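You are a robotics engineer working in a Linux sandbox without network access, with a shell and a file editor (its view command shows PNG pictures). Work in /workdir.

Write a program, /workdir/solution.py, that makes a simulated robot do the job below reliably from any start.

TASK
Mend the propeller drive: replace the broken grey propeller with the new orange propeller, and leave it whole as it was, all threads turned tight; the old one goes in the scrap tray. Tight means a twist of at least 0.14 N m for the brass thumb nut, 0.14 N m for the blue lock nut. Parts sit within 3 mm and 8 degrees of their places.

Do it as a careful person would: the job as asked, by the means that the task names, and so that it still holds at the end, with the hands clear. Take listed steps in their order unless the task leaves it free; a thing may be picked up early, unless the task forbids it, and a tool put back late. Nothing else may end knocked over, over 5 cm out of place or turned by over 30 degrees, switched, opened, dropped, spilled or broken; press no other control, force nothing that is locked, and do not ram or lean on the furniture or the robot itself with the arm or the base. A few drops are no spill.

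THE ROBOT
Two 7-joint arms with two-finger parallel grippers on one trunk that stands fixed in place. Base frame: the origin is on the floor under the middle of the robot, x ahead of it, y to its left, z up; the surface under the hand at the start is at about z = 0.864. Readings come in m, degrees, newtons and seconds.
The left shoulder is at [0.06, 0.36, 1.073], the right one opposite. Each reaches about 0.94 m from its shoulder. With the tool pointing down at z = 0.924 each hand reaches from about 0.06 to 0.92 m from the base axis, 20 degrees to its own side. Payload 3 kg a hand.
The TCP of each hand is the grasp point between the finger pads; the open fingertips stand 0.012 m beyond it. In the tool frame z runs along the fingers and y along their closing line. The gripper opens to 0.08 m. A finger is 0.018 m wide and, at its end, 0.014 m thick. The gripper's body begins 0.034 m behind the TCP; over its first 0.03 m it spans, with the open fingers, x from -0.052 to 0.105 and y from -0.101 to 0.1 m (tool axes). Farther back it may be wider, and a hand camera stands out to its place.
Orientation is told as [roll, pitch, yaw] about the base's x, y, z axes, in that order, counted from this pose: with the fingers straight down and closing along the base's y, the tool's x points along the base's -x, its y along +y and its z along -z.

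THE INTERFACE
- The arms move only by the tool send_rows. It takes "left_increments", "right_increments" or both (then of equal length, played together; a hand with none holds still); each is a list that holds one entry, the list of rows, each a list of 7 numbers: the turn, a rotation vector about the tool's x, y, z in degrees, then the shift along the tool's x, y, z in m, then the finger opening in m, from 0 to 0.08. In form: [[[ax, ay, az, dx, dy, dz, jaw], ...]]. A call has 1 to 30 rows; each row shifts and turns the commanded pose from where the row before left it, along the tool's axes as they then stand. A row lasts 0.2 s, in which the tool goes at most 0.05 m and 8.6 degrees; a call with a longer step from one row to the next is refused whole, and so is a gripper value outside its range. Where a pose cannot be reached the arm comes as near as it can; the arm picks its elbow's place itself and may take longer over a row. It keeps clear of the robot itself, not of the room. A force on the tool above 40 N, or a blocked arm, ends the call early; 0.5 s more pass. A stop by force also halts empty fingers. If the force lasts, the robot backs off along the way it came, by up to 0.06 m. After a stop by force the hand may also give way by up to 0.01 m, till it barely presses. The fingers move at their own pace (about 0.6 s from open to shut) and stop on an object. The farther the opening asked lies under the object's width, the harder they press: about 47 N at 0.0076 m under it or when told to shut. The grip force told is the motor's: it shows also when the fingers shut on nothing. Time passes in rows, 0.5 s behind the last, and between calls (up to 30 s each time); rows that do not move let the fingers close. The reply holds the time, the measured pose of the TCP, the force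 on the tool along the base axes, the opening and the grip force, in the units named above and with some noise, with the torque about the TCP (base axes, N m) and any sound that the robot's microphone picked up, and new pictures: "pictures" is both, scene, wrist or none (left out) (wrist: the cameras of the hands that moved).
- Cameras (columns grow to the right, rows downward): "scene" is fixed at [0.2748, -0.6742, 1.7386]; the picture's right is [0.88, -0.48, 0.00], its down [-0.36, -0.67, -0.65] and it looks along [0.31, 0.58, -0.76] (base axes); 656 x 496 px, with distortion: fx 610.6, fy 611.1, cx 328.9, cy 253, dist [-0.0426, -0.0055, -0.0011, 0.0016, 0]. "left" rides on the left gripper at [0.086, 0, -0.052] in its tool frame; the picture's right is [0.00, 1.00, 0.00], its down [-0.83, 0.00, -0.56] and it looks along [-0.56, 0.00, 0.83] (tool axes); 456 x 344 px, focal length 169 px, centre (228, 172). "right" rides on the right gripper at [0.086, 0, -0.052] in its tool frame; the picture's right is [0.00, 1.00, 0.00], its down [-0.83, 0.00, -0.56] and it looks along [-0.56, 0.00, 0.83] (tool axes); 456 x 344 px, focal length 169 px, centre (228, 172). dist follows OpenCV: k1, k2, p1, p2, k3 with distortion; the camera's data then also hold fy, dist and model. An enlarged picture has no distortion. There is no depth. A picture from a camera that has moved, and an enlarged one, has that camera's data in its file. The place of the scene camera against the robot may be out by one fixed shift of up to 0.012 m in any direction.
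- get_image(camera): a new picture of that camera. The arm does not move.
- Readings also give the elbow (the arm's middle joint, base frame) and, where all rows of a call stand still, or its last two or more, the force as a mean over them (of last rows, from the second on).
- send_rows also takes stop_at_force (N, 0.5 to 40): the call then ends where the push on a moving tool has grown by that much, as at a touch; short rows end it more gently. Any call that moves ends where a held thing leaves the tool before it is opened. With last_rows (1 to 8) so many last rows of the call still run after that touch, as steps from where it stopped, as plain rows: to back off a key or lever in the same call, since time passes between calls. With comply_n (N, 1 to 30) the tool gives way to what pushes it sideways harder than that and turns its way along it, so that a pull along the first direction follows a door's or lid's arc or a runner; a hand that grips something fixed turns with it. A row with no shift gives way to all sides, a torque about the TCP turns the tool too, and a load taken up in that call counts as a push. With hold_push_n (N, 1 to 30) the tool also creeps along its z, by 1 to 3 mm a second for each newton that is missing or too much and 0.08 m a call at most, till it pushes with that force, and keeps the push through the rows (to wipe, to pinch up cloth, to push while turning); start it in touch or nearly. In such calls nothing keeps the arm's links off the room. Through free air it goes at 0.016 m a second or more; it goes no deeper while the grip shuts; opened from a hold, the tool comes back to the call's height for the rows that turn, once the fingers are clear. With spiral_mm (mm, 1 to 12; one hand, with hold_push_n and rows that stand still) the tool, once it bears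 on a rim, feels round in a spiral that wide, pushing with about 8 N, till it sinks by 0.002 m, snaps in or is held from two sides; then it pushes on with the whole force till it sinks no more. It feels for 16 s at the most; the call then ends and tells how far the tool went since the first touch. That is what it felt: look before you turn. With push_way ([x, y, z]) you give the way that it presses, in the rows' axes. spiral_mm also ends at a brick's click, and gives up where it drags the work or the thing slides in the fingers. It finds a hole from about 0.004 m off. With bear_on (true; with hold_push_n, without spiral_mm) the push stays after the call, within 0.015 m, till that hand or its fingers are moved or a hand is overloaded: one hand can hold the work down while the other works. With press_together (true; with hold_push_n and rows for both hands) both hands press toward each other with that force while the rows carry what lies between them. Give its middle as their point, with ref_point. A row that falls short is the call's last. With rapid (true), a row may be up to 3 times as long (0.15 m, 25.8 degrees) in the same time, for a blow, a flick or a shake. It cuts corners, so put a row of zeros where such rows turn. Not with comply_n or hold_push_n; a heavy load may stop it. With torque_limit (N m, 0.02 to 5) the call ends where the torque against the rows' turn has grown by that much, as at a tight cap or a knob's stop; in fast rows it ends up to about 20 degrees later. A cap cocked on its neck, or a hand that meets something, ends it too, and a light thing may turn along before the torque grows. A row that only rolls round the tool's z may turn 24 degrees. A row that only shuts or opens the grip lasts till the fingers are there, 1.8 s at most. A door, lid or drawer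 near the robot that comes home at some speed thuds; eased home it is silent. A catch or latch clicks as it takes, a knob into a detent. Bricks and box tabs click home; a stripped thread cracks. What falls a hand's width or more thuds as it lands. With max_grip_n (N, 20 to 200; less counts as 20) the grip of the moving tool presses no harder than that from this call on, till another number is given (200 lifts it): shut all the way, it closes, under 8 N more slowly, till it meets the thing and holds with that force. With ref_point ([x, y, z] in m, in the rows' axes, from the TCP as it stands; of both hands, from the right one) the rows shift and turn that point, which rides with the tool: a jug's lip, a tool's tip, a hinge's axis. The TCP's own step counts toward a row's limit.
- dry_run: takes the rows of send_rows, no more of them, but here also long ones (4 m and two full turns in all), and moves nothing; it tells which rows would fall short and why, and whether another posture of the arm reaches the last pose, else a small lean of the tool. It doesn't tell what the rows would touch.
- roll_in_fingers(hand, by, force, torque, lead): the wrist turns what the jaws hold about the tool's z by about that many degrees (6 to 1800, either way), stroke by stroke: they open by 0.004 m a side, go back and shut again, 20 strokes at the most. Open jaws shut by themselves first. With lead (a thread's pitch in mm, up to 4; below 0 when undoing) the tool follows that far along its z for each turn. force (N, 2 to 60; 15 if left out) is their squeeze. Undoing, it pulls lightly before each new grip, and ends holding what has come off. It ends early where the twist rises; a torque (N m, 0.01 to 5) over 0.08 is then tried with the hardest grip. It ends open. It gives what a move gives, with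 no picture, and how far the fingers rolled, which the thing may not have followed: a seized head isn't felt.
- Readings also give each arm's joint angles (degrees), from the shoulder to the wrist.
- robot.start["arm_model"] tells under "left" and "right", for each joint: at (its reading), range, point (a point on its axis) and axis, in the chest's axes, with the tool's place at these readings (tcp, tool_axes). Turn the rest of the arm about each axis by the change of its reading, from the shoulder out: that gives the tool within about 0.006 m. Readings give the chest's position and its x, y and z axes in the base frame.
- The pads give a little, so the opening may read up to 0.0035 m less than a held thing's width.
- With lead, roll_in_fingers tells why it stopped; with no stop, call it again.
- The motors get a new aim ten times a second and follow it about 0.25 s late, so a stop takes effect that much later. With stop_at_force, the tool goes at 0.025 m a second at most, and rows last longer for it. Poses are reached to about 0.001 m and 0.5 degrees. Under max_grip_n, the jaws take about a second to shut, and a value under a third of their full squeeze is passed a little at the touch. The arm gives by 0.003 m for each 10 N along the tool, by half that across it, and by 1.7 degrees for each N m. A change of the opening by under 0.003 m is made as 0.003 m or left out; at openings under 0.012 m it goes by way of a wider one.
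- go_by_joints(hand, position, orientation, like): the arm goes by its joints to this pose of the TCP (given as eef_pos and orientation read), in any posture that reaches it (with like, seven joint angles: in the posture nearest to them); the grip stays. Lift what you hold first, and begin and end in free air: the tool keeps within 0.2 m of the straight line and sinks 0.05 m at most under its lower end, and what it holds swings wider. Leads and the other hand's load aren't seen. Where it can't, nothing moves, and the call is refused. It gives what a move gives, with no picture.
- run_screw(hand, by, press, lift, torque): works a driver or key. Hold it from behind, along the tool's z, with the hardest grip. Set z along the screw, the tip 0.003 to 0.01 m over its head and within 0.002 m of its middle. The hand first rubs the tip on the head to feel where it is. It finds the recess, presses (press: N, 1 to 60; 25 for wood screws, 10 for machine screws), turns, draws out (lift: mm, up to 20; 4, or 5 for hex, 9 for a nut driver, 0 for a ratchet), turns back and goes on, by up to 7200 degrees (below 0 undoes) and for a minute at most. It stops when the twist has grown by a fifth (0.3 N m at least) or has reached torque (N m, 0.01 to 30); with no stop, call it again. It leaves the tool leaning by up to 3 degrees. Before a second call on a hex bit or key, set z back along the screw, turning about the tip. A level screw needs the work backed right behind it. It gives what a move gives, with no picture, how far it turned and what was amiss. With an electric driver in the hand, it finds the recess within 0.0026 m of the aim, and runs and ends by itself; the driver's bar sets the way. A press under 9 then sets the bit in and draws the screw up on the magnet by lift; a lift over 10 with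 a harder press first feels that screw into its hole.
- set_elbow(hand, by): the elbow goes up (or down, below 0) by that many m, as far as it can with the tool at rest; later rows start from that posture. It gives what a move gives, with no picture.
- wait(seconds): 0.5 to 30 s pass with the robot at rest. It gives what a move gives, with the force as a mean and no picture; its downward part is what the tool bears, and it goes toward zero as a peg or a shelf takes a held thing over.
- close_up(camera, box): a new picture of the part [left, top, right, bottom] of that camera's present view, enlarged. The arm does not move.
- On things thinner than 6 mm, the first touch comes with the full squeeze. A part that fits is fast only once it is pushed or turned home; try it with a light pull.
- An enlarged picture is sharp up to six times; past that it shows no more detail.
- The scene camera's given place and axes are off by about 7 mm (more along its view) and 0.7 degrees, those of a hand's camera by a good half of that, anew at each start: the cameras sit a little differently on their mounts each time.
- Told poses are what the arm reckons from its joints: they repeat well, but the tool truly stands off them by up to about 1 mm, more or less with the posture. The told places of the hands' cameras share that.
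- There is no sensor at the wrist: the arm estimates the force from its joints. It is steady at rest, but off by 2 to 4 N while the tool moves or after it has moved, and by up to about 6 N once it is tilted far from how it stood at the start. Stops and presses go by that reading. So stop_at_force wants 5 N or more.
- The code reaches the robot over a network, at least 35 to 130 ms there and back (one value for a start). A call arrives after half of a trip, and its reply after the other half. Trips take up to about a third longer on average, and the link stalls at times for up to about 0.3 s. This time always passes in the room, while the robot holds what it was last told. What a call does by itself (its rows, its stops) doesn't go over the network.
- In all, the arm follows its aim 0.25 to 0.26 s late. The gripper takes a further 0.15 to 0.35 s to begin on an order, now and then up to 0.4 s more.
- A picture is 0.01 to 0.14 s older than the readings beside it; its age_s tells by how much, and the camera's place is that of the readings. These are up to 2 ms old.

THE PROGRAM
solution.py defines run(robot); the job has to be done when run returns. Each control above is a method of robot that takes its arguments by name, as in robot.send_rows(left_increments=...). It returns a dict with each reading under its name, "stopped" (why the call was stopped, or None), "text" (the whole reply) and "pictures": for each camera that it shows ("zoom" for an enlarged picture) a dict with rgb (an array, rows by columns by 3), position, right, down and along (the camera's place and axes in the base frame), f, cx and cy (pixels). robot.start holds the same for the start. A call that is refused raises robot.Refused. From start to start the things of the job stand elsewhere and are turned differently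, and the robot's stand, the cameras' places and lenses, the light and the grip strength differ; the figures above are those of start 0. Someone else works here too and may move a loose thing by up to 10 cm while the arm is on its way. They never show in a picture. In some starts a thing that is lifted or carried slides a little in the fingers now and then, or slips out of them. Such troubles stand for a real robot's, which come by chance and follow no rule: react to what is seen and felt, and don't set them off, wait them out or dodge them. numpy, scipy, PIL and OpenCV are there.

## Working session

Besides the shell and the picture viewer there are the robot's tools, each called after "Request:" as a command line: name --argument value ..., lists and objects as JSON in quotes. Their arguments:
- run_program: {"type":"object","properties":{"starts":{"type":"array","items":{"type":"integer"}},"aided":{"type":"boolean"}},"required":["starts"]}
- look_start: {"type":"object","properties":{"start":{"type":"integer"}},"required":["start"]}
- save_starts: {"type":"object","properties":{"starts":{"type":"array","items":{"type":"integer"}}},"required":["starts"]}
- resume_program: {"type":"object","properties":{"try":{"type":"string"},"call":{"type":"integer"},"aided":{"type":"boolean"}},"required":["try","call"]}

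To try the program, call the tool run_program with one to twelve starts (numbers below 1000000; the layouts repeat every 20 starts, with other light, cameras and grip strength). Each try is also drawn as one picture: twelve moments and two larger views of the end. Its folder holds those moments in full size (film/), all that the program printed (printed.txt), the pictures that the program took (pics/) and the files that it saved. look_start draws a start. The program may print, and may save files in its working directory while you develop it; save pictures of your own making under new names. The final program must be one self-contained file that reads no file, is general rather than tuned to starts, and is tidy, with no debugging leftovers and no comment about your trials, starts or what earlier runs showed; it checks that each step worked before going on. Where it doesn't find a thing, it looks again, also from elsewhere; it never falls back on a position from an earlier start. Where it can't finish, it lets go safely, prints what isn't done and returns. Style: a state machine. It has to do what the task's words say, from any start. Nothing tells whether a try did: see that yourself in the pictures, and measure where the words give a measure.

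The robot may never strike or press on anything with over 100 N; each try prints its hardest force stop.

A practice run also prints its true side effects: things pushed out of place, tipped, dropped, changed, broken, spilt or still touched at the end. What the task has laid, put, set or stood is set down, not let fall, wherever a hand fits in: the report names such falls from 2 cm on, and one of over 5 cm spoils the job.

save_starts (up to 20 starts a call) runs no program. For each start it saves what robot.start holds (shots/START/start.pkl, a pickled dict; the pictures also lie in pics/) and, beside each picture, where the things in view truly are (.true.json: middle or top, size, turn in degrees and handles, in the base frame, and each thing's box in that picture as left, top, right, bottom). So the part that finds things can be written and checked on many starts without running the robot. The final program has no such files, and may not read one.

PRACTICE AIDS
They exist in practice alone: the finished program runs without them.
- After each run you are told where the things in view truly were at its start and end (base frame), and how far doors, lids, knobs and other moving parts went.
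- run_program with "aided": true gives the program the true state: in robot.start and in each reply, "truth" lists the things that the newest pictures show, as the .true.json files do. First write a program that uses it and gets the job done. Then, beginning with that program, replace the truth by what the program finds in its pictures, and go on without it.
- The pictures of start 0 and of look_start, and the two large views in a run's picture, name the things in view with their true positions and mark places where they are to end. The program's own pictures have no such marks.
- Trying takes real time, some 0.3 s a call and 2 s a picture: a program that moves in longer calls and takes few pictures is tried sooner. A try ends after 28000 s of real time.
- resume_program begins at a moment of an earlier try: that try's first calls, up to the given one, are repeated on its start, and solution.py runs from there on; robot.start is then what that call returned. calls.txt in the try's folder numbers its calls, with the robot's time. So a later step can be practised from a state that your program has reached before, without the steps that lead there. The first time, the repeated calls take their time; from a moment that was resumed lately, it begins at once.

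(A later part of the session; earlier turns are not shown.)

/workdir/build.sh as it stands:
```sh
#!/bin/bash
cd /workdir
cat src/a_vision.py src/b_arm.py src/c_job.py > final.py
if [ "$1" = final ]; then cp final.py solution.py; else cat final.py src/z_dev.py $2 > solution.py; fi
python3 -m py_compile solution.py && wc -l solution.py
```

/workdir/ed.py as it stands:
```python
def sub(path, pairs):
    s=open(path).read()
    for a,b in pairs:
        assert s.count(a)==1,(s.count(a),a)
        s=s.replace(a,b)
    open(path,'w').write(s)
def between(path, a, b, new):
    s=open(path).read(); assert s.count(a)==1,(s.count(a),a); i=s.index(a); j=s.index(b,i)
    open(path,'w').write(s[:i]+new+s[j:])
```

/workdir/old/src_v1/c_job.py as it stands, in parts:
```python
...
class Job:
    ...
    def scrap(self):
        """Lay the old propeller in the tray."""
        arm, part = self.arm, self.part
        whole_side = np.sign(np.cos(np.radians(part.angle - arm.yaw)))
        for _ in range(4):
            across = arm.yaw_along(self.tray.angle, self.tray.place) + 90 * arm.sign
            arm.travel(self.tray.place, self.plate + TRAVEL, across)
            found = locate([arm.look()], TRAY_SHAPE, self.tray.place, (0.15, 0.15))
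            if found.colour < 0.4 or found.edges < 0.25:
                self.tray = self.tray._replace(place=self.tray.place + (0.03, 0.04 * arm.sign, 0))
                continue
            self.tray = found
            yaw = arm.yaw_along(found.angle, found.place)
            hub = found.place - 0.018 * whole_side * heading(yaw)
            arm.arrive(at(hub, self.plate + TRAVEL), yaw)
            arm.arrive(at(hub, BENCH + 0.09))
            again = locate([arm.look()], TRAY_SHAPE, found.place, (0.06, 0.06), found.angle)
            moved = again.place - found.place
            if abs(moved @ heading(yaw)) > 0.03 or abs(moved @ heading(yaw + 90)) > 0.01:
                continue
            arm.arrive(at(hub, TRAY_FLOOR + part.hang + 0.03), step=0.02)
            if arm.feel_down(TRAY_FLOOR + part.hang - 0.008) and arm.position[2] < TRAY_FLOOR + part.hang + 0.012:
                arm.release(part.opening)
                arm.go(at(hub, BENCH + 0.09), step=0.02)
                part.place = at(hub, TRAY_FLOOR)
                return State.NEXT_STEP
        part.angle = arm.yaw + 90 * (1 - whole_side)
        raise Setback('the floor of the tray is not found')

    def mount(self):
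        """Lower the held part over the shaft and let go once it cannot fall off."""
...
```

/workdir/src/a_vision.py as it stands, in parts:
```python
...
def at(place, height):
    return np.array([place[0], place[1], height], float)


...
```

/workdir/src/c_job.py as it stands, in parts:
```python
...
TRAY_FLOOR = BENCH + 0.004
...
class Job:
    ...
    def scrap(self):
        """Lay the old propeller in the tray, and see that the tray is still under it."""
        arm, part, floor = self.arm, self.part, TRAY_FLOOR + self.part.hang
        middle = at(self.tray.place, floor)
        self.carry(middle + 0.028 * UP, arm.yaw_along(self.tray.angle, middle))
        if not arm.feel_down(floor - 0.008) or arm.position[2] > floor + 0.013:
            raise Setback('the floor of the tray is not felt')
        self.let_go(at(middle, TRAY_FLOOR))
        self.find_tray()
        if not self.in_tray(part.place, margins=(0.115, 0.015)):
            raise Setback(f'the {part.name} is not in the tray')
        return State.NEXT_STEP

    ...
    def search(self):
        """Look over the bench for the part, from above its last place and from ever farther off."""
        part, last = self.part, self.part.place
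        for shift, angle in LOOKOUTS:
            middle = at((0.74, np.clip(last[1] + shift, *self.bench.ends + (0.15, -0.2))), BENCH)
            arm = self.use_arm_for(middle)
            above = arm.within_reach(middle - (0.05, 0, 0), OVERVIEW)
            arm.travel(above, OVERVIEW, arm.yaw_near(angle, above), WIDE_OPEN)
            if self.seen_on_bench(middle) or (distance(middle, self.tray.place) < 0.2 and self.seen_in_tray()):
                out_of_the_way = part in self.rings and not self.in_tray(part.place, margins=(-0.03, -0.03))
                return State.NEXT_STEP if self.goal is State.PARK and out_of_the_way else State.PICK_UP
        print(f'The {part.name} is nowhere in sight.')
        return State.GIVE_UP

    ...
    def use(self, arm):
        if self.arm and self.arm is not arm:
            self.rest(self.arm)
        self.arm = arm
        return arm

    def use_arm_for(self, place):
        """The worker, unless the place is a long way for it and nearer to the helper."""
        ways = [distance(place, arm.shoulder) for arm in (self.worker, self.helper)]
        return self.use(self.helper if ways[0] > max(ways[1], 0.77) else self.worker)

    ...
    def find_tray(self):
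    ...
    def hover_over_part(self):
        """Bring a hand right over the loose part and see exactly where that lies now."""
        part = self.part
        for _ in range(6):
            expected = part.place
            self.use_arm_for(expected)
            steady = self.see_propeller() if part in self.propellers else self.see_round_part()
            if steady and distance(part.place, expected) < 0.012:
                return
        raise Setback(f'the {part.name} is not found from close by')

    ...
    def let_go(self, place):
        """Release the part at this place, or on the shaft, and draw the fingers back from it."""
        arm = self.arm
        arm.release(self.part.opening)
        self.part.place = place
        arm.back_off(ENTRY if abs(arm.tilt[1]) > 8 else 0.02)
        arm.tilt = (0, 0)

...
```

```bash
cd /workdir && cat src/b_arm.py src/z_dev.py src/z_drop.py src/z_cone.py
```

```text
# ---------------------------------------------------------------------------------------- moving

FINGERS_DOWN = np.diag([-1.0, 1.0, -1.0])
FINGERTIPS = 0.012   # how far they stand beyond the TCP
PALM = 0.034         # how far it lies behind the TCP
WRIST = 0.21         # how far it lies behind the TCP
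REACH = 0.795        # from the shoulder to the wrist
WIDE_OPEN = 0.08
WRIST_TURN = 150     # each way from the middle of its range
STROKE = 288         # the turn that the wrist gives a nut in one grip


class Setback(Exception):
    """A step did not work out."""


class OutOfReach(Setback):
    """The arm did not get to where it was sent."""


def tool_axes(yaw, tilt=(0, 0)):
    """Fingers down and turned by yaw, then tilted about the tool's x and y."""
    return (Rotation.from_euler('z', yaw, degrees=True).as_matrix() @ FINGERS_DOWN
            @ Rotation.from_rotvec([*tilt, 0], degrees=True).as_matrix())


def hand_boxes(opening):
    """Fingers, body and camera as pairs of opposite corners in the tool's axes."""
    finger = opening / 2 + 0.02
    return np.array([[(-0.009, -finger, -PALM), (0.009, finger, FINGERTIPS)],
                     [(-0.052, -0.101, -0.25), (0.052, 0.101, -PALM)],
                     [(0, -0.05, -0.1), (0.108, 0.05, -PALM)]])


def turn_between(axes, other):
    return Rotation.from_matrix(axes.T @ other).as_rotvec(degrees=True)


def shift_row(jaw, advance=0.0):
    return [[0, 0, 0, 0, 0, advance, jaw]]


def roll_rows(jaw, turn, advance=0.0, step=24):
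    """Rows that roll the tool clockwise, as seen from above, while it goes down by advance."""
    count = max(1, int(np.ceil(abs(turn) / step - 1e-9)))
    return [[0, 0, turn / count, 0, 0, advance / count, jaw]] * count


class Arm:
    """One arm with its hand and camera. Rows build on the commanded pose, which is kept as the aim."""

    def __init__(self, robot, side):
        self.robot, self.side, self.reply = robot, side, robot.start
        self.sign = 1 if side == 'left' else -1
        self.shoulder = np.add(robot.start['chest position'], robot.start['arm_model'][side]['point'][0])
        self.load = None      # the part in the fingers
        self.shaft = None     # where this arm reckons the drive's shaft to stand
        self.tilt = (0, 0)    # that the next moves give the hand
        self.aim_as_measured()
        lens = robot.start['pictures'][side]
        self.lens_place = self.axes.T @ (lens['position'] - self.position)
        self.lens_axes = np.array([lens['right'], lens['down'], lens['along']]) @ self.axes
        self.lens_size, self.focal = np.array(lens['rgb'].shape[1::-1]), lens['f']
        self.lens_shift = np.zeros(3)   # how far the camera truly is from its told place, in tool axes

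    def read(self, name):
        return self.reply[f'{self.side}_{name}']

    @property
    def position(self):
        return np.array(self.read('eef_pos'))

    @property
    def axes(self):
        return Rotation.from_euler('xyz', self.read('orientation'), degrees=True).as_matrix() @ FINGERS_DOWN

    @property
    def twisted(self):
        """Whether the elbow has strayed to a side, as the forearm's roll tells with the fingers down."""
        return abs(self.read('joint angles')[4]) > 12

    def middle_yaw(self, place):
        """The yaw at which the wrist is in the middle of its range when the hand is at this place."""
        return bearing(place - self.shoulder) - 45 * self.sign

    def yaws_along(self, angle, place, period=180):
        """The yaws in the wrist's range that repeat this angle with this period, the handiest first."""
        middle = self.middle_yaw(place)
        yaws = middle + wrap(angle + np.arange(0, 360, period) - middle)
        return sorted(yaws[abs(yaws - middle) < WRIST_TURN], key=lambda yaw: abs(yaw - middle + 20 * self.sign))

    def yaw_along(self, angle, place):
        return self.yaws_along(angle, place)[0]

    def yaw_near(self, angle, place):
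        middle = self.middle_yaw(place)
        return middle + np.clip(wrap(angle - middle), -WRIST_TURN, WRIST_TURN)

    def within_reach(self, place, height):
        """The point at this height, as near to the place as the arm gets."""
        to_wrist = -WRIST * tool_axes(self.yaw, self.tilt)[:, 2]
        stretch = at(place, height) + to_wrist - self.shoulder
        share = min(1, np.sqrt(REACH ** 2 - stretch[2] ** 2) / distance(stretch, 0))
        return at(self.shoulder + share * stretch - to_wrist, height)

    def aim_as_measured(self):
        self.aim, self.aim_axes, self.arrivals = self.position, self.axes, 1
        wrist = bearing(self.aim - self.shoulder) + self.sign * self.read('joint angles')[6]
        _, _, z, w = Rotation.from_matrix(self.aim_axes @ FINGERS_DOWN).as_quat()
        self.yaw = wrist + wrap(2 * np.degrees(np.arctan2(z, w)) - wrist)
        self.jaw = 0.0 if self.read('grasp_force') > 5 else min(self.read('width'), WIDE_OPEN)

    def send(self, rows, **options):
        """Play rows; tells whether a touch that was asked for ended them."""
        rows, start = np.array(rows, float), self.aim
        rows[:, :6] = np.diff(rows[:, :6].cumsum(0).round(4), axis=0, prepend=0)   # as fine as the robot takes them
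        self.reply = self.robot.send_rows(**{self.side + '_increments': [rows.tolist()]}, **options)
        for row in rows:
            self.aim = self.aim + self.aim_axes @ row[3:6]
            self.yaw += self.aim_axes[2] @ row[:3]
            self.aim_axes = self.aim_axes @ Rotation.from_rotvec(row[:3], degrees=True).as_matrix()
        self.jaw = rows[-1, 6]
        stopped = self.reply['stopped'] or ''
        touched, fell_short = 'as much as was asked' in stopped, 'out of reach' in self.reply['text']
        miss = np.linalg.norm(self.position - self.aim) + 0.001 * np.linalg.norm(turn_between(self.axes, self.aim_axes))
        if touched:
            way = self.aim - start
            self.aim = start + way * ((self.position - start) @ way) / max(way @ way, 1e-12)
        elif stopped or fell_short or 'hold_push_n' in options:
            self.aim_as_measured()
        if self.load and ('left the tool' in stopped or self.read('width') < self.load.widths[0]):
            lost, self.load = self.load, None
            lost.place = at(self.position, BENCH)
            raise Setback(f'the {lost.name} slipped out of the fingers')
        if stopped and not touched and 'spiral_mm' not in options:
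            raise Setback(f'the {self.side} arm was stopped: {stopped}')
        if fell_short and not touched and miss > 0.005:
            raise OutOfReach(f'the {self.side} arm does not reach its aim')
        return touched

    def go(self, position, yaw=None, jaw=None, step=0.048, via=(), **options):
        """Move in straight lines; tells whether a touch that was asked for ended the move."""
        yaw = self.yaw if yaw is None else yaw
        jaw = self.jaw if jaw is None else jaw
        tilt = turn_between(tool_axes(self.yaw), self.aim_axes)[:2]
        if abs(yaw - self.yaw) > 20 and np.linalg.norm(tilt) < 8:
            self.turn_to(yaw, jaw)
            tilt = turn_between(tool_axes(self.yaw), self.aim_axes)[:2]
        turning_rows = (abs(yaw - self.yaw) + np.linalg.norm(self.tilt - tilt)) / 7.5
        path = [self.aim]
        for stop in (*via, position):
            count = max(np.linalg.norm(stop - path[-1]) / step, turning_rows if stop is position else 0)
            path.extend(np.linspace(path[-1], stop, int(count) + 2)[1:])
        angles = np.linspace([self.yaw, *tilt], [yaw, *self.tilt], len(path))
        axes = [self.aim_axes] + [tool_axes(row[0], row[1:]) for row in angles[1:]]
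        rows = [[*turn_between(axes[i], axes[i + 1]), *axes[i].T @ (path[i + 1] - path[i]), jaw]
                for i in range(len(path) - 1)]
        for first in range(0, len(rows), 30):
            if self.send(rows[first:first + 30], **options):
                return True
        self.yaw = yaw
        return False

    def turn_to(self, yaw, jaw=None):
        self.send(roll_rows(self.jaw if jaw is None else jaw, self.yaw - yaw))

    def arrive(self, position, yaw=None, jaw=None, **options):
        """Move through free air; the pose that is reached refines the reckoning of the aim."""
        self.go(position, yaw, jaw, **options)
        miss = self.position - self.aim
        if np.linalg.norm(miss) > 0.006:
            self.aim_as_measured()
            raise OutOfReach(f'the {self.side} arm stays short of its aim')
        self.arrivals += 1
        share = max(1 / self.arrivals, 0.15)
        self.aim = self.aim + share * miss
        twist = share * turn_between(self.aim_axes, self.axes)
        self.aim_axes = self.aim_axes @ Rotation.from_rotvec(twist, degrees=True).as_matrix()

    def untwist(self, position):
        """Go by the joints to this position, with the fingers down and the elbow upright."""
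        self.reply = self.robot.go_by_joints(hand=self.side, position=position.tolist(), orientation=[0, 0, 0],
                                             like=self.robot.start['arm_model'][self.side]['at'])
        self.aim_as_measured()

    def rise_to(self, height):
        if self.aim[2] < height - 0.005:
            self.go(self.within_reach(self.aim, height), step=0.01 if self.load else 0.03)

    def travel(self, place, height, yaw=None, jaw=None):
        """Go up to this height if need be, then over to the place."""
        self.rise_to(height)
        self.arrive(at(place, height), yaw, jaw)

    def back_off(self, length, step=0.01):
        self.go(self.aim - length * self.aim_axes[:, 2], step=step)

    def feel(self, target, step=0.002, force=5):
        """Move gently; tells whether the hand met something. A touch counts once it repeats."""
        left_at_touch = np.inf
        while True:
            stopped = self.go(target, step=step, stop_at_force=force)
            left = np.linalg.norm(target - self.position)
            if left > left_at_touch - 0.001:
                return True
            if not stopped:
                return False
            left_at_touch = left

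    def feel_down(self, lowest, **options):
        return self.feel(at(self.aim, lowest), **options)

    def squeeze(self, force=200):
        self.send(shift_row(0), max_grip_n=force)
        return self.read('width')

    def grip(self, part):
        width = self.squeeze()
        if not part.widths[0] < width < part.widths[1]:
            self.release(part.opening)
            raise Setback(f'the fingers missed the {part.name}')
        self.load = part

    def release(self, opening):
        self.load = None
        self.send(shift_row(opening))

    def look(self, point=None, radius=None):
        """A view from the hand's camera, enlarged to this radius about a point if that is given."""
        if point is None:
            picture = self.robot.get_image(camera=self.side)['pictures'][self.side]
        else:
            local = self.lens_axes @ (self.axes.T @ (point - self.position) - self.lens_place)
            half = self.lens_size * np.clip(radius * self.focal / local[2] / self.lens_size[1], 1 / 12, 1 / 2)
            middle = np.clip(self.lens_size / 2 + self.focal * local[:2] / local[2], half, self.lens_size - half)
            box = [int(round(edge)) for edge in (*(middle - half), *(middle + half))]
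            picture = self.robot.close_up(camera=self.side, box=box)['pictures']['zoom']
        return View(picture, self.axes @ self.lens_shift)


# ---- development harness
import pickle, sys, traceback
DEV = dict(save=True)
_log = open('log.txt', 'w')
def log(*a):
    print(*a, file=_log); _log.flush()
def _things(r):
    t = r.get('truth')
    if isinstance(t, dict): t = t.get('things', t)
    return t or []
SHORT = {'new orange propeller': 'new', 'spinner cone': 'cone', 'broken grey propeller': 'old', 'blue lock nut': 'blue', 'brass thumb nut': 'brass', 'propeller washer': 'washer', 'scrap tray': 'tray', 'propeller leaflet': 'leaf'}
class Spy:
    def __init__(s, robot):
        s._r = robot; s.n = 0; s.known = {}; s.pics = 0; s.state = ''
    def __getattr__(s, name):
        f = getattr(s._r, name)
        if name in ('start', 'Refused'): return f
        def call(**kw):
            s.n += 1
            r = f(**kw)
            h = kw.get('hand') or kw.get('camera') or ('left' if 'left_increments' in kw else 'right')
            if name in ('get_image', 'close_up'):
                s.pics += 1; p = list(r['pictures'].values())[0]; nm = 'p%03d_%s' % (s.pics, s.state)
                if DEV['save']: pickle.dump({'pic': p, 'truth': r.get('truth')}, open(nm + '.pkl', 'wb'))
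                log('  #%d %s %s %s' % (s.n, name, h, nm))
            else:
                rows = kw.get(h + '_increments'); o = {k: v for k, v in kw.items() if 'increments' not in k}
                extra = [x for x in r['text'].split('\n') if not x.startswith(('t:', 'left_', 'right_', 'chest', 'left joints allow', 'right joints allow'))]
                extra = [x.replace('; the commanded pose now lies on the row\'s line, as far along as the tool got', '').replace('the force on the tool changed by as much as was asked', 'TOUCH') for x in extra]
                log('  #%d t%.0f %s %s n%d p%s o%s F%s w%.4f g%.0f J%s %s %s' % (s.n, r['t'], name[:4], h[0], len(rows[0]) if rows else 0, r[h + '_eef_pos'], r[h + '_orientation'], r[h + '_contact_force'], r[h + '_width'], r[h + '_grasp_force'], '/'.join('%.0f' % x for x in r[h + '_joint angles']), o or '', extra or ''))
            for a in _things(r):
                k = SHORT.get(a['name'])
                if k and 'centre' in a:
                    v = (a['centre'], a.get('yaw'), a.get('tilt'))
                    if s.known.get(k) != v: s.known[k] = v; log('        TRUE', k, *v)
            return r
        return call
LYING = []
_locate, _slot = locate, slot_angle
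def locate(views, shape, centre, reach, *a, **k):
    m = _locate(views, shape, centre, reach, *a, **k)
    name = [n for n, v in globals().items() if v is shape and n.endswith('SHAPE')] or ['ring%s' % (shape.contrast,)]
    if shape.turn_step == 4: LYING.append(m); return m
    log('     LOCATE', name[0], np.round(m.place, 4), 'ang %.1f col %.2f edge %.2f' % (m.angle, m.colour, m.edges))
    return m
def slot_angle(*a):
    r = _slot(*a); log('     SLOT %.1f %.2f' % r); return r
def _wrap_state(name):
    f = getattr(Job, name)
    def g(self):
        self.robot.state = name + ('_' + self.part.name.split()[0] if self.part else '')
        log('STATE', name, self.part and self.part.name, 'call', self.robot.n); snapshot(self, name)
        try: return f(self)
        except Setback as e: log('SETBACK', e); raise
    setattr(Job, name, g)
for _s in State:
    if _s is not State.DONE: _wrap_state(_s.name.lower())
_examine = Job.examine
def _ex(self, place, **k):
    LYING.clear(); r = _examine(self, place, **k)
    if LYING: m = best(LYING); log('     LYING', np.round(m.place, 4), 'ang %.1f col %.2f edge %.2f' % (m.angle, m.colour, m.edges), '->', r[1] is not None, self.part.lying)
    return r
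Job.examine = _ex
_roomiest = Job.roomiest
def _rm(self, target, *a):
    r = _roomiest(self, target, *a); log('     POSTURE', np.round(target, 3), np.round(r), 'room %.3f' % self.room(target, *r)); return r
Job.roomiest = _rm
_feel_top = Job.feel_top
def _ft(self):
    z = _feel_top(self); log('     TOP %s %.4f seated %s shaft %s' % (self.part.name, z, self.part.seated_top, np.round(self.arm.shaft, 4))); return z
Job.feel_top = _ft
def run(robot):
    spy = Spy(robot); job = Job(spy)
    try: job.run()
    except Exception: log(traceback.format_exc()); raise
    finally: pickle.dump(SNAPS, open('states.pkl', 'wb'))
    log('lens', [np.round(a.lens_shift * 1000, 1) for a in job.arms])
SNAPS = {}
_PARTS = ['cone', 'blue', 'brass', 'washer', 'old', 'new']
def _enc(job, v):
    if isinstance(v, Part): return ('@part', [n for n in _PARTS if getattr(job, n) is v][0])
    if isinstance(v, Arm): return ('@arm', job.arms.index(v))
    if isinstance(v, BenchMap): return ('@bench', _enc(job, v.bare))
    if isinstance(v, State): return ('@state', v.name)
    if isinstance(v, Found): return ('@found', [_enc(job, x) for x in v])
    if isinstance(v, np.ndarray): return ('@array', v.tolist()) if v.size < 100 else ('@big', v.shape, v.astype(np.float16).tobytes())
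    if isinstance(v, (list, tuple)): return ('@' + type(v).__name__, [_enc(job, x) for x in v])
    if isinstance(v, np.generic): return v.item()
    return v
def _dec(job, v):
    if not isinstance(v, tuple): return v
    t = v[0]
    if t == '@part': return getattr(job, v[1])
    if t == '@arm': return job.arms[v[1]]
    if t == '@bench':
        b = BenchMap.__new__(BenchMap); b.bare = _dec(job, v[1]); b.ends = np.arange(-0.9, 0.9, 0.004)[(b.bare > 0).any(0)][[0, -1]]; b.places = grid(np.arange(0.4, 1.0, 0.004), np.arange(-0.9, 0.9, 0.004), [BENCH]).reshape(150, 450, 3); return b
    if t == '@state': return State[v[1]]
    if t == '@found': return Found(*[_dec(job, x) for x in v[1]])
    if t == '@array': return np.array(v[1])
    if t == '@big': return np.frombuffer(v[2], np.float16).astype(float).reshape(v[1])
    return {'@list': list, '@tuple': tuple}[t](_dec(job, x) for x in v[1])
def snapshot(job, state):
    e = lambda o, skip: {k: _enc(job, v) for k, v in o.__dict__.items() if k not in skip}
    import zlib
    SNAPS[job.robot.n, state] = zlib.compress(pickle.dumps(dict(job=e(job, ['robot', 'arms'] + _PARTS), arms=[e(a, ['robot', 'reply']) for a in job.arms],
        parts={n: {k: _enc(job, v) for k, v in getattr(job, n).__dict__.items() if k in ('seated_top', 'place', 'angle', 'lying')} for n in _PARTS})))
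def restore(robot, blob, call):
    import zlib, base64
    d = pickle.loads(zlib.decompress(base64.b64decode(blob)))
    spy = Spy(robot); spy.n = call
    init = Arm.__init__
    def bare(self, r, side): self.robot, self.side, self.reply = r, side, r.start
    Arm.__init__ = bare; job = Job(spy); Arm.__init__ = init
    for a, s in zip(job.arms, d['arms']): a.__dict__.update({k: _dec(job, v) for k, v in s.items()})
    job.__dict__.update({k: _dec(job, v) for k, v in d['job'].items()})
    if isinstance(job.bench, tuple):
        job.bench = _dec(job, ('@bench', _enc(job, job.bench[1].reshape(150, 450))))
    for n, s in d['parts'].items(): getattr(job, n).__dict__.update({k: _dec(job, v) for k, v in s.items()})
    return job
def go_on(job, state):
    try: job.run(State[state.upper()])
    except Exception: log(traceback.format_exc()); raise
    finally: pickle.dump(SNAPS, open('states.pkl', 'wb'))


# ---- practice drops
DROP = dict(left=None, p=0.45, rng=None, count=0, most=5)
_send, _grip = Arm.send, Arm.grip
def _g(self, part):
    _grip(self, part)
    if DROP['rng'] is None: DROP['rng'] = np.random.default_rng(int(self.robot.start['pictures']['scene']['rgb'].sum()))
    rng = DROP['rng']; DROP['left'] = None
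    if self.robot.state.startswith(('take_off', 'pick_up')) and DROP['count'] < DROP['most'] and rng.random() < DROP.get(part.name.split()[0], DROP['p']):
        DROP['left'] = int(rng.integers(4, 26))
def _s(self, rows, **o):
    rows = np.array(rows, float)
    if self.load and DROP['left'] is not None and not o and np.linalg.norm(rows[:, 3:6], axis=1).sum() > 0.01:
        k = DROP['left']
        if k < len(rows):
            DROP['left'] = None; DROP['count'] += 1
            rows = rows[:k + 2]; rows[k:, 6] = min(self.read('width') + 0.008, 0.08)
            load, self.load = self.load, None
            log('INJECTED DROP', load.name)
            _send(self, rows); self.load = load
            return _send(self, shift_row(0))
        DROP['left'] -= len(rows)
    return _send(self, rows, **o)
Arm.send, Arm.grip = _s, _g


# ---- practice drops
DROP = dict(left=None, p=0.45, rng=None, count=0, most=5)
_send, _grip = Arm.send, Arm.grip
def _g(self, part):
    _grip(self, part)
    if DROP['rng'] is None: DROP['rng'] = np.random.default_rng(int(self.robot.start['pictures']['scene']['rgb'].sum()))
    rng = DROP['rng']; DROP['left'] = None
    if self.robot.state.startswith(('take_off', 'pick_up')) and DROP['count'] < DROP['most'] and rng.random() < DROP.get(part.name.split()[0], DROP['p']):
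        DROP['left'] = int(rng.integers(4, 26))
def _s(self, rows, **o):
    rows = np.array(rows, float)
    if self.load and DROP['left'] is not None and not o and np.linalg.norm(rows[:, 3:6], axis=1).sum() > 0.01:
        k = DROP['left']
        if k < len(rows):
            DROP['left'] = None; DROP['count'] += 1
            rows = rows[:k + 2]; rows[k:, 6] = min(self.read('width') + 0.008, 0.08)
            load, self.load = self.load, None
            log('INJECTED DROP', load.name)
            _send(self, rows); self.load = load
            return _send(self, shift_row(0))
        DROP['left'] -= len(rows)
    return _send(self, rows, **o)
Arm.send, Arm.grip = _s, _g
DROP.update(p=0.7, most=3)
def run(robot):
    spy = Spy(robot); job = Job(spy)
    job.steps = [(job.cone, State.PARK), (job.cone, State.MOUNT)] * 2
    try: job.run()
    except Exception: log(traceback.format_exc()); raise
    finally: pickle.dump(SNAPS, open('states.pkl', 'wb'))
```

```bash
cd /workdir && cat src/a_vision.py
```

```text
"""Replace the broken propeller of the propeller drive.

The hand on the tray's side takes off the spinner cone, the blue lock nut, the brass thumb nut and
the washer, stands them on the bench and lays the old propeller in the tray. The hand nearer to the
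new propeller sets that on the shaft. Then the parts go back on in the reverse order. A part that
gets lost is looked for, stood up or turned over if need be, and its step is taken up again.

Things are found by matching their shapes in the pictures of the hand cameras. Heights and the
exact line of the shaft are felt with the fingers. Lengths are in metres, angles in degrees.
"""
from contextlib import suppress
from dataclasses import dataclass
from enum import Enum, auto
from typing import NamedTuple

import cv2
import numpy as np
from scipy import ndimage
from scipy.spatial.transform import Rotation

BENCH = 0.864           # height of the bench top
PLATE = BENCH + 0.112   # height of the drive's backplate, until it has been felt
STAND = BENCH + 0.020   # height at which the new propeller rests on its stand
UP = np.array([0.0, 0.0, 1.0])

WOOD = (-0.45, -1.25), (-0.25, -0.75)   # the bench's range of log(green / red), log(blue / red)
GREY, RED, ORANGE = (0.25, 0.7), (-0.9, -0.5), (-0.35, -0.6)   # colours as against the bench
BRASS, BLUE = (-0.05, -0.75), (0.8, 1.9)

BORE = 0.0043
CONE = np.array([(0.029, 0), (0.029, 0.016), (0.0275, 0.032), (0.024, 0.044), (0.020, 0.054),
                 (0.014, 0.064), (0.007, 0.071), (0, 0.074)])   # radius, height
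BLADE_TIP = 0.127
COWL = np.array([(0.055, -0.1), (0.05, -0.072), (0.046, -0.04), (0.032, 0)])
BLADE = np.array([(0.016, 0.0062, 0.004), (0.035, 0.0088, 0.0045), (0.057, 0.0122, 0.004),
                  (0.076, 0.012, 0.0032), (0.095, 0.0105, 0.0022), (0.115, 0.007, 0.001)])


# ---------------------------------------------------------------------------------------- seeing

def heading(angle):
    """Horizontal unit vector(s) at this angle from the base's x axis."""
    a = np.radians(angle)
    return np.stack([np.cos(a), np.sin(a), np.zeros_like(a)], -1)


def bearing(vector):
    return np.degrees(np.arctan2(vector[1], vector[0]))


def at(place, height):
    return np.array([place[0], place[1], height], float)


def wrap(angle, period=360):
    return (angle + period / 2) % period - period / 2


def distance(places, place):
    """As seen from above."""
    return np.linalg.norm(np.subtract(places, place)[..., :2], axis=-1)


def circle(radius, height, count, x=0.0):
    return radius * heading(np.linspace(0, 360, count + 1)) + [x, 0, height]


def segments(*lines):
    return np.concatenate([np.stack([line[:-1], line[1:]], 1) for line in lines])


def polyline(corners, pieces):
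    corners = np.array(corners, float)
    steps = np.linspace(0, len(corners) - 1, pieces + 1)
    return np.stack([np.interp(steps, np.arange(len(corners)), c) for c in corners.T], -1)


def evenly(points, step=None, count=None):
    """Points at equal distances along a line: this many, or no farther apart than the step."""
    way = np.cumsum([0, *np.linalg.norm(np.diff(points, axis=0), axis=1)])
    marks = np.linspace(0, way[-1], count or int(way[-1] / step) + 2)
    return np.stack([np.interp(marks, way, c) for c in np.transpose(points)], -1)


def rectangle(x, y, height, pieces):
    corners = [(x, y, height), (-x, y, height), (-x, -y, height), (x, -y, height), (x, y, height)]
    return polyline(corners, pieces)


def revolved(profile, pieces, count):
    """Points on a round surface whose profile is given as (radius, height) corners."""
    return np.concatenate([circle(radius, height, count)[1:] for radius, height in polyline(profile, pieces)])


def placed(points, poses):
    """A thing's own points in the base frame, for a pose (x, y, z, angle) or for each of several."""
    poses = np.asarray(poses)[..., None, :]
    along, across = heading(poses[..., 3]), heading(poses[..., 3] + 90)
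    return poses[..., :3] + points[:, :1] * along + points[:, 1:2] * across + points[:, 2:] * UP


def grid(*axes):
    return np.stack(np.meshgrid(*axes, indexing='ij'), -1).reshape(-1, len(axes))


def mean_of_seen(samples):
    """Mean of each row, without the samples outside the picture; not a number if most are."""
    seen = np.isfinite(samples).sum(1)
    return np.where(seen > 0.35 * samples.shape[1], np.nansum(samples, 1) / np.maximum(seen, 1), np.nan)


class View:
    """One picture, held as colour ratios (which ignore shadows) and as thin directed edges."""

    def __init__(self, picture, shift=0.0):
        self.origin = np.array(picture['position']) + shift
        self.axes = np.array([picture['right'], picture['down'], picture['along']])
        self.focal = picture['f']
        self.middle = np.array([picture['cx'], picture['cy']]) - 0.5
        smooth = cv2.GaussianBlur(picture['rgb'].astype(np.float32), (0, 0), 1.0)
        red, green, blue = cv2.split(np.log(smooth + 3))
        self.tint = np.dstack([green - red, blue - red])
        self.edges = self.thin_edges(np.log(smooth + 8))
        self.blurred = {}

    @staticmethod
    def thin_edges(image):
        """Edge pixels as vectors of twice the gradient's angle, so that polarity drops out."""
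        dx, dy = (cv2.Sobel(image, cv2.CV_32F, *order, ksize=5) for order in ((1, 0), (0, 1)))
        double = np.dstack([(dx * dx - dy * dy).sum(2), 2 * (dx * dy).sum(2)])
        power = np.linalg.norm(double, axis=2)
        angle = 0.5 * np.arctan2(double[..., 1], double[..., 0])
        v, u = np.indices(power.shape, dtype=np.float32)
        ridge = np.ones(power.shape, bool)
        for side in (-1, 1):
            ridge &= power >= cv2.remap(power, u + side * np.cos(angle), v + side * np.sin(angle),
                                        cv2.INTER_LINEAR)
        return double * (ridge / (power + 8 * np.median(power) + 2))[..., None]

    def pixels(self, points):
        local = (points - self.origin) @ self.axes.T
        return self.middle + self.focal * local[..., :2] / np.maximum(local[..., 2:], 0.01)

    def sample(self, layer, pixels, blur):
        """Values of a layer at pixels (rows x columns x 2); not a number outside the picture."""
        blur = round(float(np.clip(blur, 1, 12)) * 2) / 2
        if (layer, blur) not in self.blurred:
            gain = blur * np.sqrt(2 * np.pi) if layer == 'edges' else 1
            self.blurred[layer, blur] = cv2.GaussianBlur(getattr(self, layer), (0, 0), blur) * float(gain)
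        return cv2.remap(self.blurred[layer, blur], pixels.astype(np.float32), None,
                         cv2.INTER_LINEAR, borderValue=(np.nan, np.nan))

    def scale(self, point):
        """Pixels per metre at this point."""
        return self.focal / max((point - self.origin) @ self.axes[2], 0.05)


class Shape:
    """A thing's look in its own frame: points on it and around it, their colour contrast, its edges.

    `outline` gives the edges for a camera at a given place in that frame. With `faint`, weak edges
    count as much as strong ones, so that a few strong ones cannot make up for the rest.
    """

    def __init__(self, face, around, contrast, outline, step, turn_step=0, faint=False):
        self.face, self.around = np.array(face, float), np.array(around, float)
        self.contrast = np.array(contrast)
        self.outline, self.step, self.turn_step, self.faint = outline, step, turn_step, faint

    def colour_match(self, view, poses, blur):
        """About 1 where the points on the thing have its colour and those around it have not."""
        face, around = (view.sample('tint', view.pixels(placed(points, poses)), blur)
                        for points in (self.face, self.around))
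        wood = np.clip(mean_of_seen(around), *WOOD)[:, None]
        size = np.linalg.norm(self.contrast)

        def share(tints):
            found = (tints - wood) / size
            along = found @ self.contrast / size
            aside = np.linalg.norm(found - along[..., None] * self.contrast / size, axis=2)
            match = np.minimum(along, 0.9 + 0.1 * along) - aside - np.maximum(along - 1.8, 0)
            return mean_of_seen(np.maximum(match, 0))

        return np.nan_to_num(share(face) - share(around))

    def edge_match(self, view, poses, blur):
        middle = poses.mean(0)
        camera = Rotation.from_euler('z', -middle[3], degrees=True).apply(view.origin - middle[:3])
        edges = self.outline(camera)
        start, end = (view.pixels(placed(edges[:, i], poses)) for i in (0, 1))
        angle = 2 * np.arctan2(end[..., 1] - start[..., 1], end[..., 0] - start[..., 0])
        found = np.nan_to_num(view.sample('edges', (start + end) / 2, blur))
        match = -(found[..., 0] * np.cos(angle) + found[..., 1] * np.sin(angle))
        return (0.84 * np.tanh(2.5 * match) if self.faint else match).mean(1)


def silhouette(surface, camera):
    """The hull of a surface as a camera above it sees it."""
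    shadow = (surface[:, :2] - camera[:2]) * camera[2] / (camera[2] - surface[:, 2:])
    hull = cv2.convexHull((1000 * shadow).astype(np.float32), returnPoints=False)[:, 0]
    return segments(surface[np.append(hull, hull[0])])


def ring_shape(radius, height, contrast):
    edges = segments(circle(radius, height, 36), circle(BORE, height, 16))
    return Shape(circle(0.68 * radius, height, 10)[1:], circle(radius + 0.012, height / 2, 14)[1:],
                 contrast, lambda camera: edges, step=0.003)


def lying_shape(profile, middle, contrast, droop=0):
    """A round part on its side: its top droops toward x, and this height of it is over the origin."""
    radius, length = profile[0][0], profile[-1][1]
    turn = Rotation.from_euler('y', 90 + droop, degrees=True)
    surface = turn.apply(revolved(profile, 21, 48) - middle * UP)
    axis = -surface[:, 2].min() * UP

    def lay(points):
        return turn.apply(points - middle * UP) + axis

    def outline(camera):
        hull = silhouette(surface + axis, camera)[:, 0]
        level = middle + turn.apply(UP) @ (camera - axis)
        rims = [] if 0 < level < length else [lay(circle(*profile[0 if level < 0 else -1], 24))]
        return segments(evenly([*hull, hull[0]], count=49), *rims)

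    face = lay(grid([0], radius * np.array([-0.4, 0, 0.4]), middle + length * np.array([-0.2, 0, 0.2])))
    around = lay(rectangle(length / 2 + 0.018, radius + 0.014, 0, 16)[1:, ::-1] + length / 2 * UP)
    return Shape(face, around, contrast, outline, step=radius / 4.5, turn_step=4, faint=True)


def slot_outline(camera):
    """The rim of that slot in the cone's skirt which faces the camera."""
    side = 0 if camera[0] > 0 else 180
    rim = polyline([(-28.5, 0), (-27, 0.017), (27, 0.017), (28.5, 0)], 36)
    return segments(CONE[0, 0] * heading(side + rim[:, 0]) + rim[:, 1:] * UP)


def propeller_shape(contrast, first, last, hub=True):
    """A propeller whose blades show between these two of their stations."""
    spots = [end * r for end in (-1, 1) for r in np.linspace(BLADE[first, 0] + 0.004, BLADE[last, 0] - 0.006, 5)]
    face = [(x, 0, 0.006) for x in spots]
    edge = polyline(BLADE[first:last + 1], 4 * (last - first))
    lines = [edge * [end, end * side, side] + 0.006 * UP for end in (-1, 1) for side in (-1, 1)]
    if hub:
        face += [(x, y, 0.012) for x in (-0.004, 0.004) for y in (-0.011, 0.011)]
        lines += [circle(0.0147, 0.012, 32), circle(BORE, 0.012, 16),
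                  circle(0.0022, 0.012, 8, -0.0095), circle(0.0022, 0.012, 8, 0.0095)]
    edges = segments(*lines)
    return Shape(face, [(x, y, 0.006) for x in spots for y in (-0.026, 0.026)], contrast,
                 lambda camera: edges, step=0.006, turn_step=np.degrees(0.006 / spots[-1]))


CONE_SURFACE = revolved(CONE, 28, 72)
TRAY_RIM = rectangle(0.145, 0.05, 0.02, 64)
CONE_SHAPE = Shape(np.concatenate([circle(0.016, h, 6)[1:] for h in (0.02, 0.04)]), circle(0.052, 0.03, 16)[1:],
                   GREY, lambda camera: silhouette(CONE_SURFACE, camera), step=0.006)
DRIVE_SHAPE = Shape(np.concatenate([circle(0.04, h, 12)[4:9] for h in (-0.04, -0.025)]),
                    circle(0.085, -0.04, 16)[1:], RED, CONE_SHAPE.outline, step=0.008)
SLOT_SHAPE = Shape([], [], GREY, slot_outline, step=0)
BLADES_SHAPE = propeller_shape(GREY, 1, 3, hub=False)
OLD_SHAPE = propeller_shape(GREY, 0, 3)
NEW_SHAPE = propeller_shape(ORANGE, 0, 5)
TRAY_SHAPE = Shape(rectangle(0.13, 0.036, 0.012, 16)[1:], rectangle(0.18, 0.08, 0.012, 24)[1:], GREY,
                   lambda camera: segments(TRAY_RIM), step=0.012, turn_step=6)


class Found(NamedTuple):
    place: np.ndarray
    angle: float
    colour: float
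    edges: float

    @property
    def score(self):
        return self.colour + 2 * self.edges

    @property
    def convincing(self):
        return self.edges > 0.33 and self.score > 1.15


def best(matches):
    return max(matches, key=lambda match: match.score)


def locate(views, shape, centre, reach, angles=None, free_depth=False, by_colour=True, where=None):
    """Best match of a shape whose foot is within reach (x, y) of centre: by colour, then by edges.

    With free_depth its size in the first view tells how far away it is, rather than its height.
    `where` tells which places come into question.
    """
    def colour_match(poses, step):
        return np.mean([shape.colour_match(view, poses, min(0.4 * step * view.scale(centre), 3))
                        for view in views], 0) * by_colour

    def edge_match(poses, step):
        return np.mean([shape.edge_match(view, poses, 0.8 * step * view.scale(poses[0, :3]))
                        for view in views], 0)

    spacing = shape.step if by_colour else shape.step / 2
    spans = [c + np.arange(-r, r + 1e-6, spacing) for c, r in zip(centre, reach)]
    poses = grid(*spans, [centre[2]], np.arange(0, 180, shape.turn_step or 180) if angles is None else angles)
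    scores = np.concatenate([colour_match(chunk, spacing) if by_colour else edge_match(chunk, spacing / 2)
                             for chunk in np.array_split(poses, len(poses) // 8000 + 1)])
    if where:
        scores[~where(poses)] = -9
    near = np.arange(-3, 4.0)
    matches = []
    for _ in range(4):
        pose = poses[np.argmax(scores)]
        scores[distance(poses, pose) < 4 * shape.step] = -9
        moves = grid(near * shape.step, near * shape.step, [0], np.unique(near * shape.turn_step))
        if free_depth:
            ray = np.append(pose[:3] + shape.face.mean(0) - views[0].origin, 0)
            moves = np.concatenate([moves + 0.08 * k * ray for k in near])
        for share in (0.5, 0.25, 0.12, 0.06, 0.03)[0 if by_colour else 1:]:
            trials, step = pose + share * moves, share * shape.step
            pose = trials[np.argmax(edge_match(trials, step) + 0.3 * colour_match(trials, step))]
        step = 0.2 * shape.step
        matches.append(Found(pose[:3], pose[3], colour_match(pose[None], step)[0],
                             edge_match(pose[None], step)[0]))
    return best(matches)


def crossing(origins, targets):
    """Where two lines of sight come nearest to each other, and by how much they miss."""
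    rays = np.subtract(targets, origins)
    lengths = np.linalg.lstsq((rays * [[1], [-1]]).T, origins[1] - origins[0], rcond=None)[0]
    ends = origins + lengths[:, None] * rays
    return ends.mean(0), np.linalg.norm(ends[0] - ends[1])


def slot_angle(view, place):
    """Direction of the cone's slots, and how clearly one was seen."""
    poses = grid(*place[:, None], bearing(view.origin - place) + np.arange(-50, 50.1, 0.5))
    scores = SLOT_SHAPE.edge_match(view, poses, 0.0006 * view.scale(place))
    return poses[np.argmax(scores), 3], scores.max()


class BenchMap:
    """Places on the bench, and how far each lies inside (or, below 0, outside) its bare wood."""
    CELL = 0.004

    def __init__(self, views):
        xs, ys = np.arange(0.4, 1.0, self.CELL), np.arange(-0.9, 0.9, self.CELL)
        self.places = grid(xs, ys, [BENCH]).reshape(len(xs), len(ys), 3)
        tints = np.array([view.sample('tint', view.pixels(self.places), 1.5) for view in views])
        wood = (np.abs(tints - np.clip(tints, *WOOD)) < (0.14, 0.22)).all(3).any(0)
        patches, _ = ndimage.label(cv2.medianBlur(wood.astype(np.uint8), 3))
        wood = patches == 1 + np.argmax(np.bincount(patches.ravel(), minlength=2)[1:])
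        self.ends = ys[wood.any(0)][[0, -1]]
        self.bare = self.CELL * (ndimage.distance_transform_edt(wood) - ndimage.distance_transform_edt(~wood))

    def bare_at(self, places):
        cells = (places[:, :2] - self.places[0, 0, :2]) / self.CELL
        return ndimage.map_coordinates(self.bare, cells.T, order=0, cval=-1)
```

```bash
cd /workdir && cat > e.py <<'E'
from ed import *
sub('src/c_job.py', [
("""        self.let_go(at(middle, TRAY_FLOOR))
        self.find_tray()
""", """        part.angle = arm.yaw
        self.let_go(at(middle, TRAY_FLOOR))
        self.find_tray()
"""),
("""            self.use_arm_for(expected)
            steady""", """            self.use(self.worker if part is self.old else self.arm_for(expected))
            steady"""),
("""    def use_arm_for(self, place):""", """    def arm_for(self, place):"""),
("""        return self.use(self.helper if ways[0] > max(ways[1], 0.77) else self.worker)""",
 """        return self.helper if ways[0] > max(ways[1], 0.77) else self.worker"""),
("""            arm = self.use_arm_for(middle)""", """            arm = self.use(self.arm_for(middle))"""),
])
E
python3 e.py && grep -n "use_arm_for" src/*.py; ./build.sh dev; sed -n 305,322p src/c_job.py
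```

```text
1526 solution.py
        giver, taker, part = self.worker, self.helper, self.part
        meeting = at(giver.shaft + (-0.03, 0.2 * giver.sign, 0), OVERVIEW)
        toward_taker = heading(90 * taker.sign)
        facing = meeting + (2 * part.hang - part.thickness) * toward_taker
        giver.travel(meeting, OVERVIEW, -90 * giver.sign)
        try:
            giver.tilt, taker.tilt = (0, -90), (90 * taker.sign, 0)
            giver.arrive(meeting)
            taker.arrive(facing + 0.14 * toward_taker, 0, part.opening)
            taker.arrive(facing + 0.025 * toward_taker, step=0.02)
            if taker.feel(facing) and np.linalg.norm(taker.position - facing) > 0.004:
                raise Setback('the hands do not fit together')
            taker.grip(part)
            giver.release(part.opening)
            self.arm = taker
        finally:
            taker.back_off(0.14, step=0.02)
            giver.back_off(0.1, step=0.02)
```

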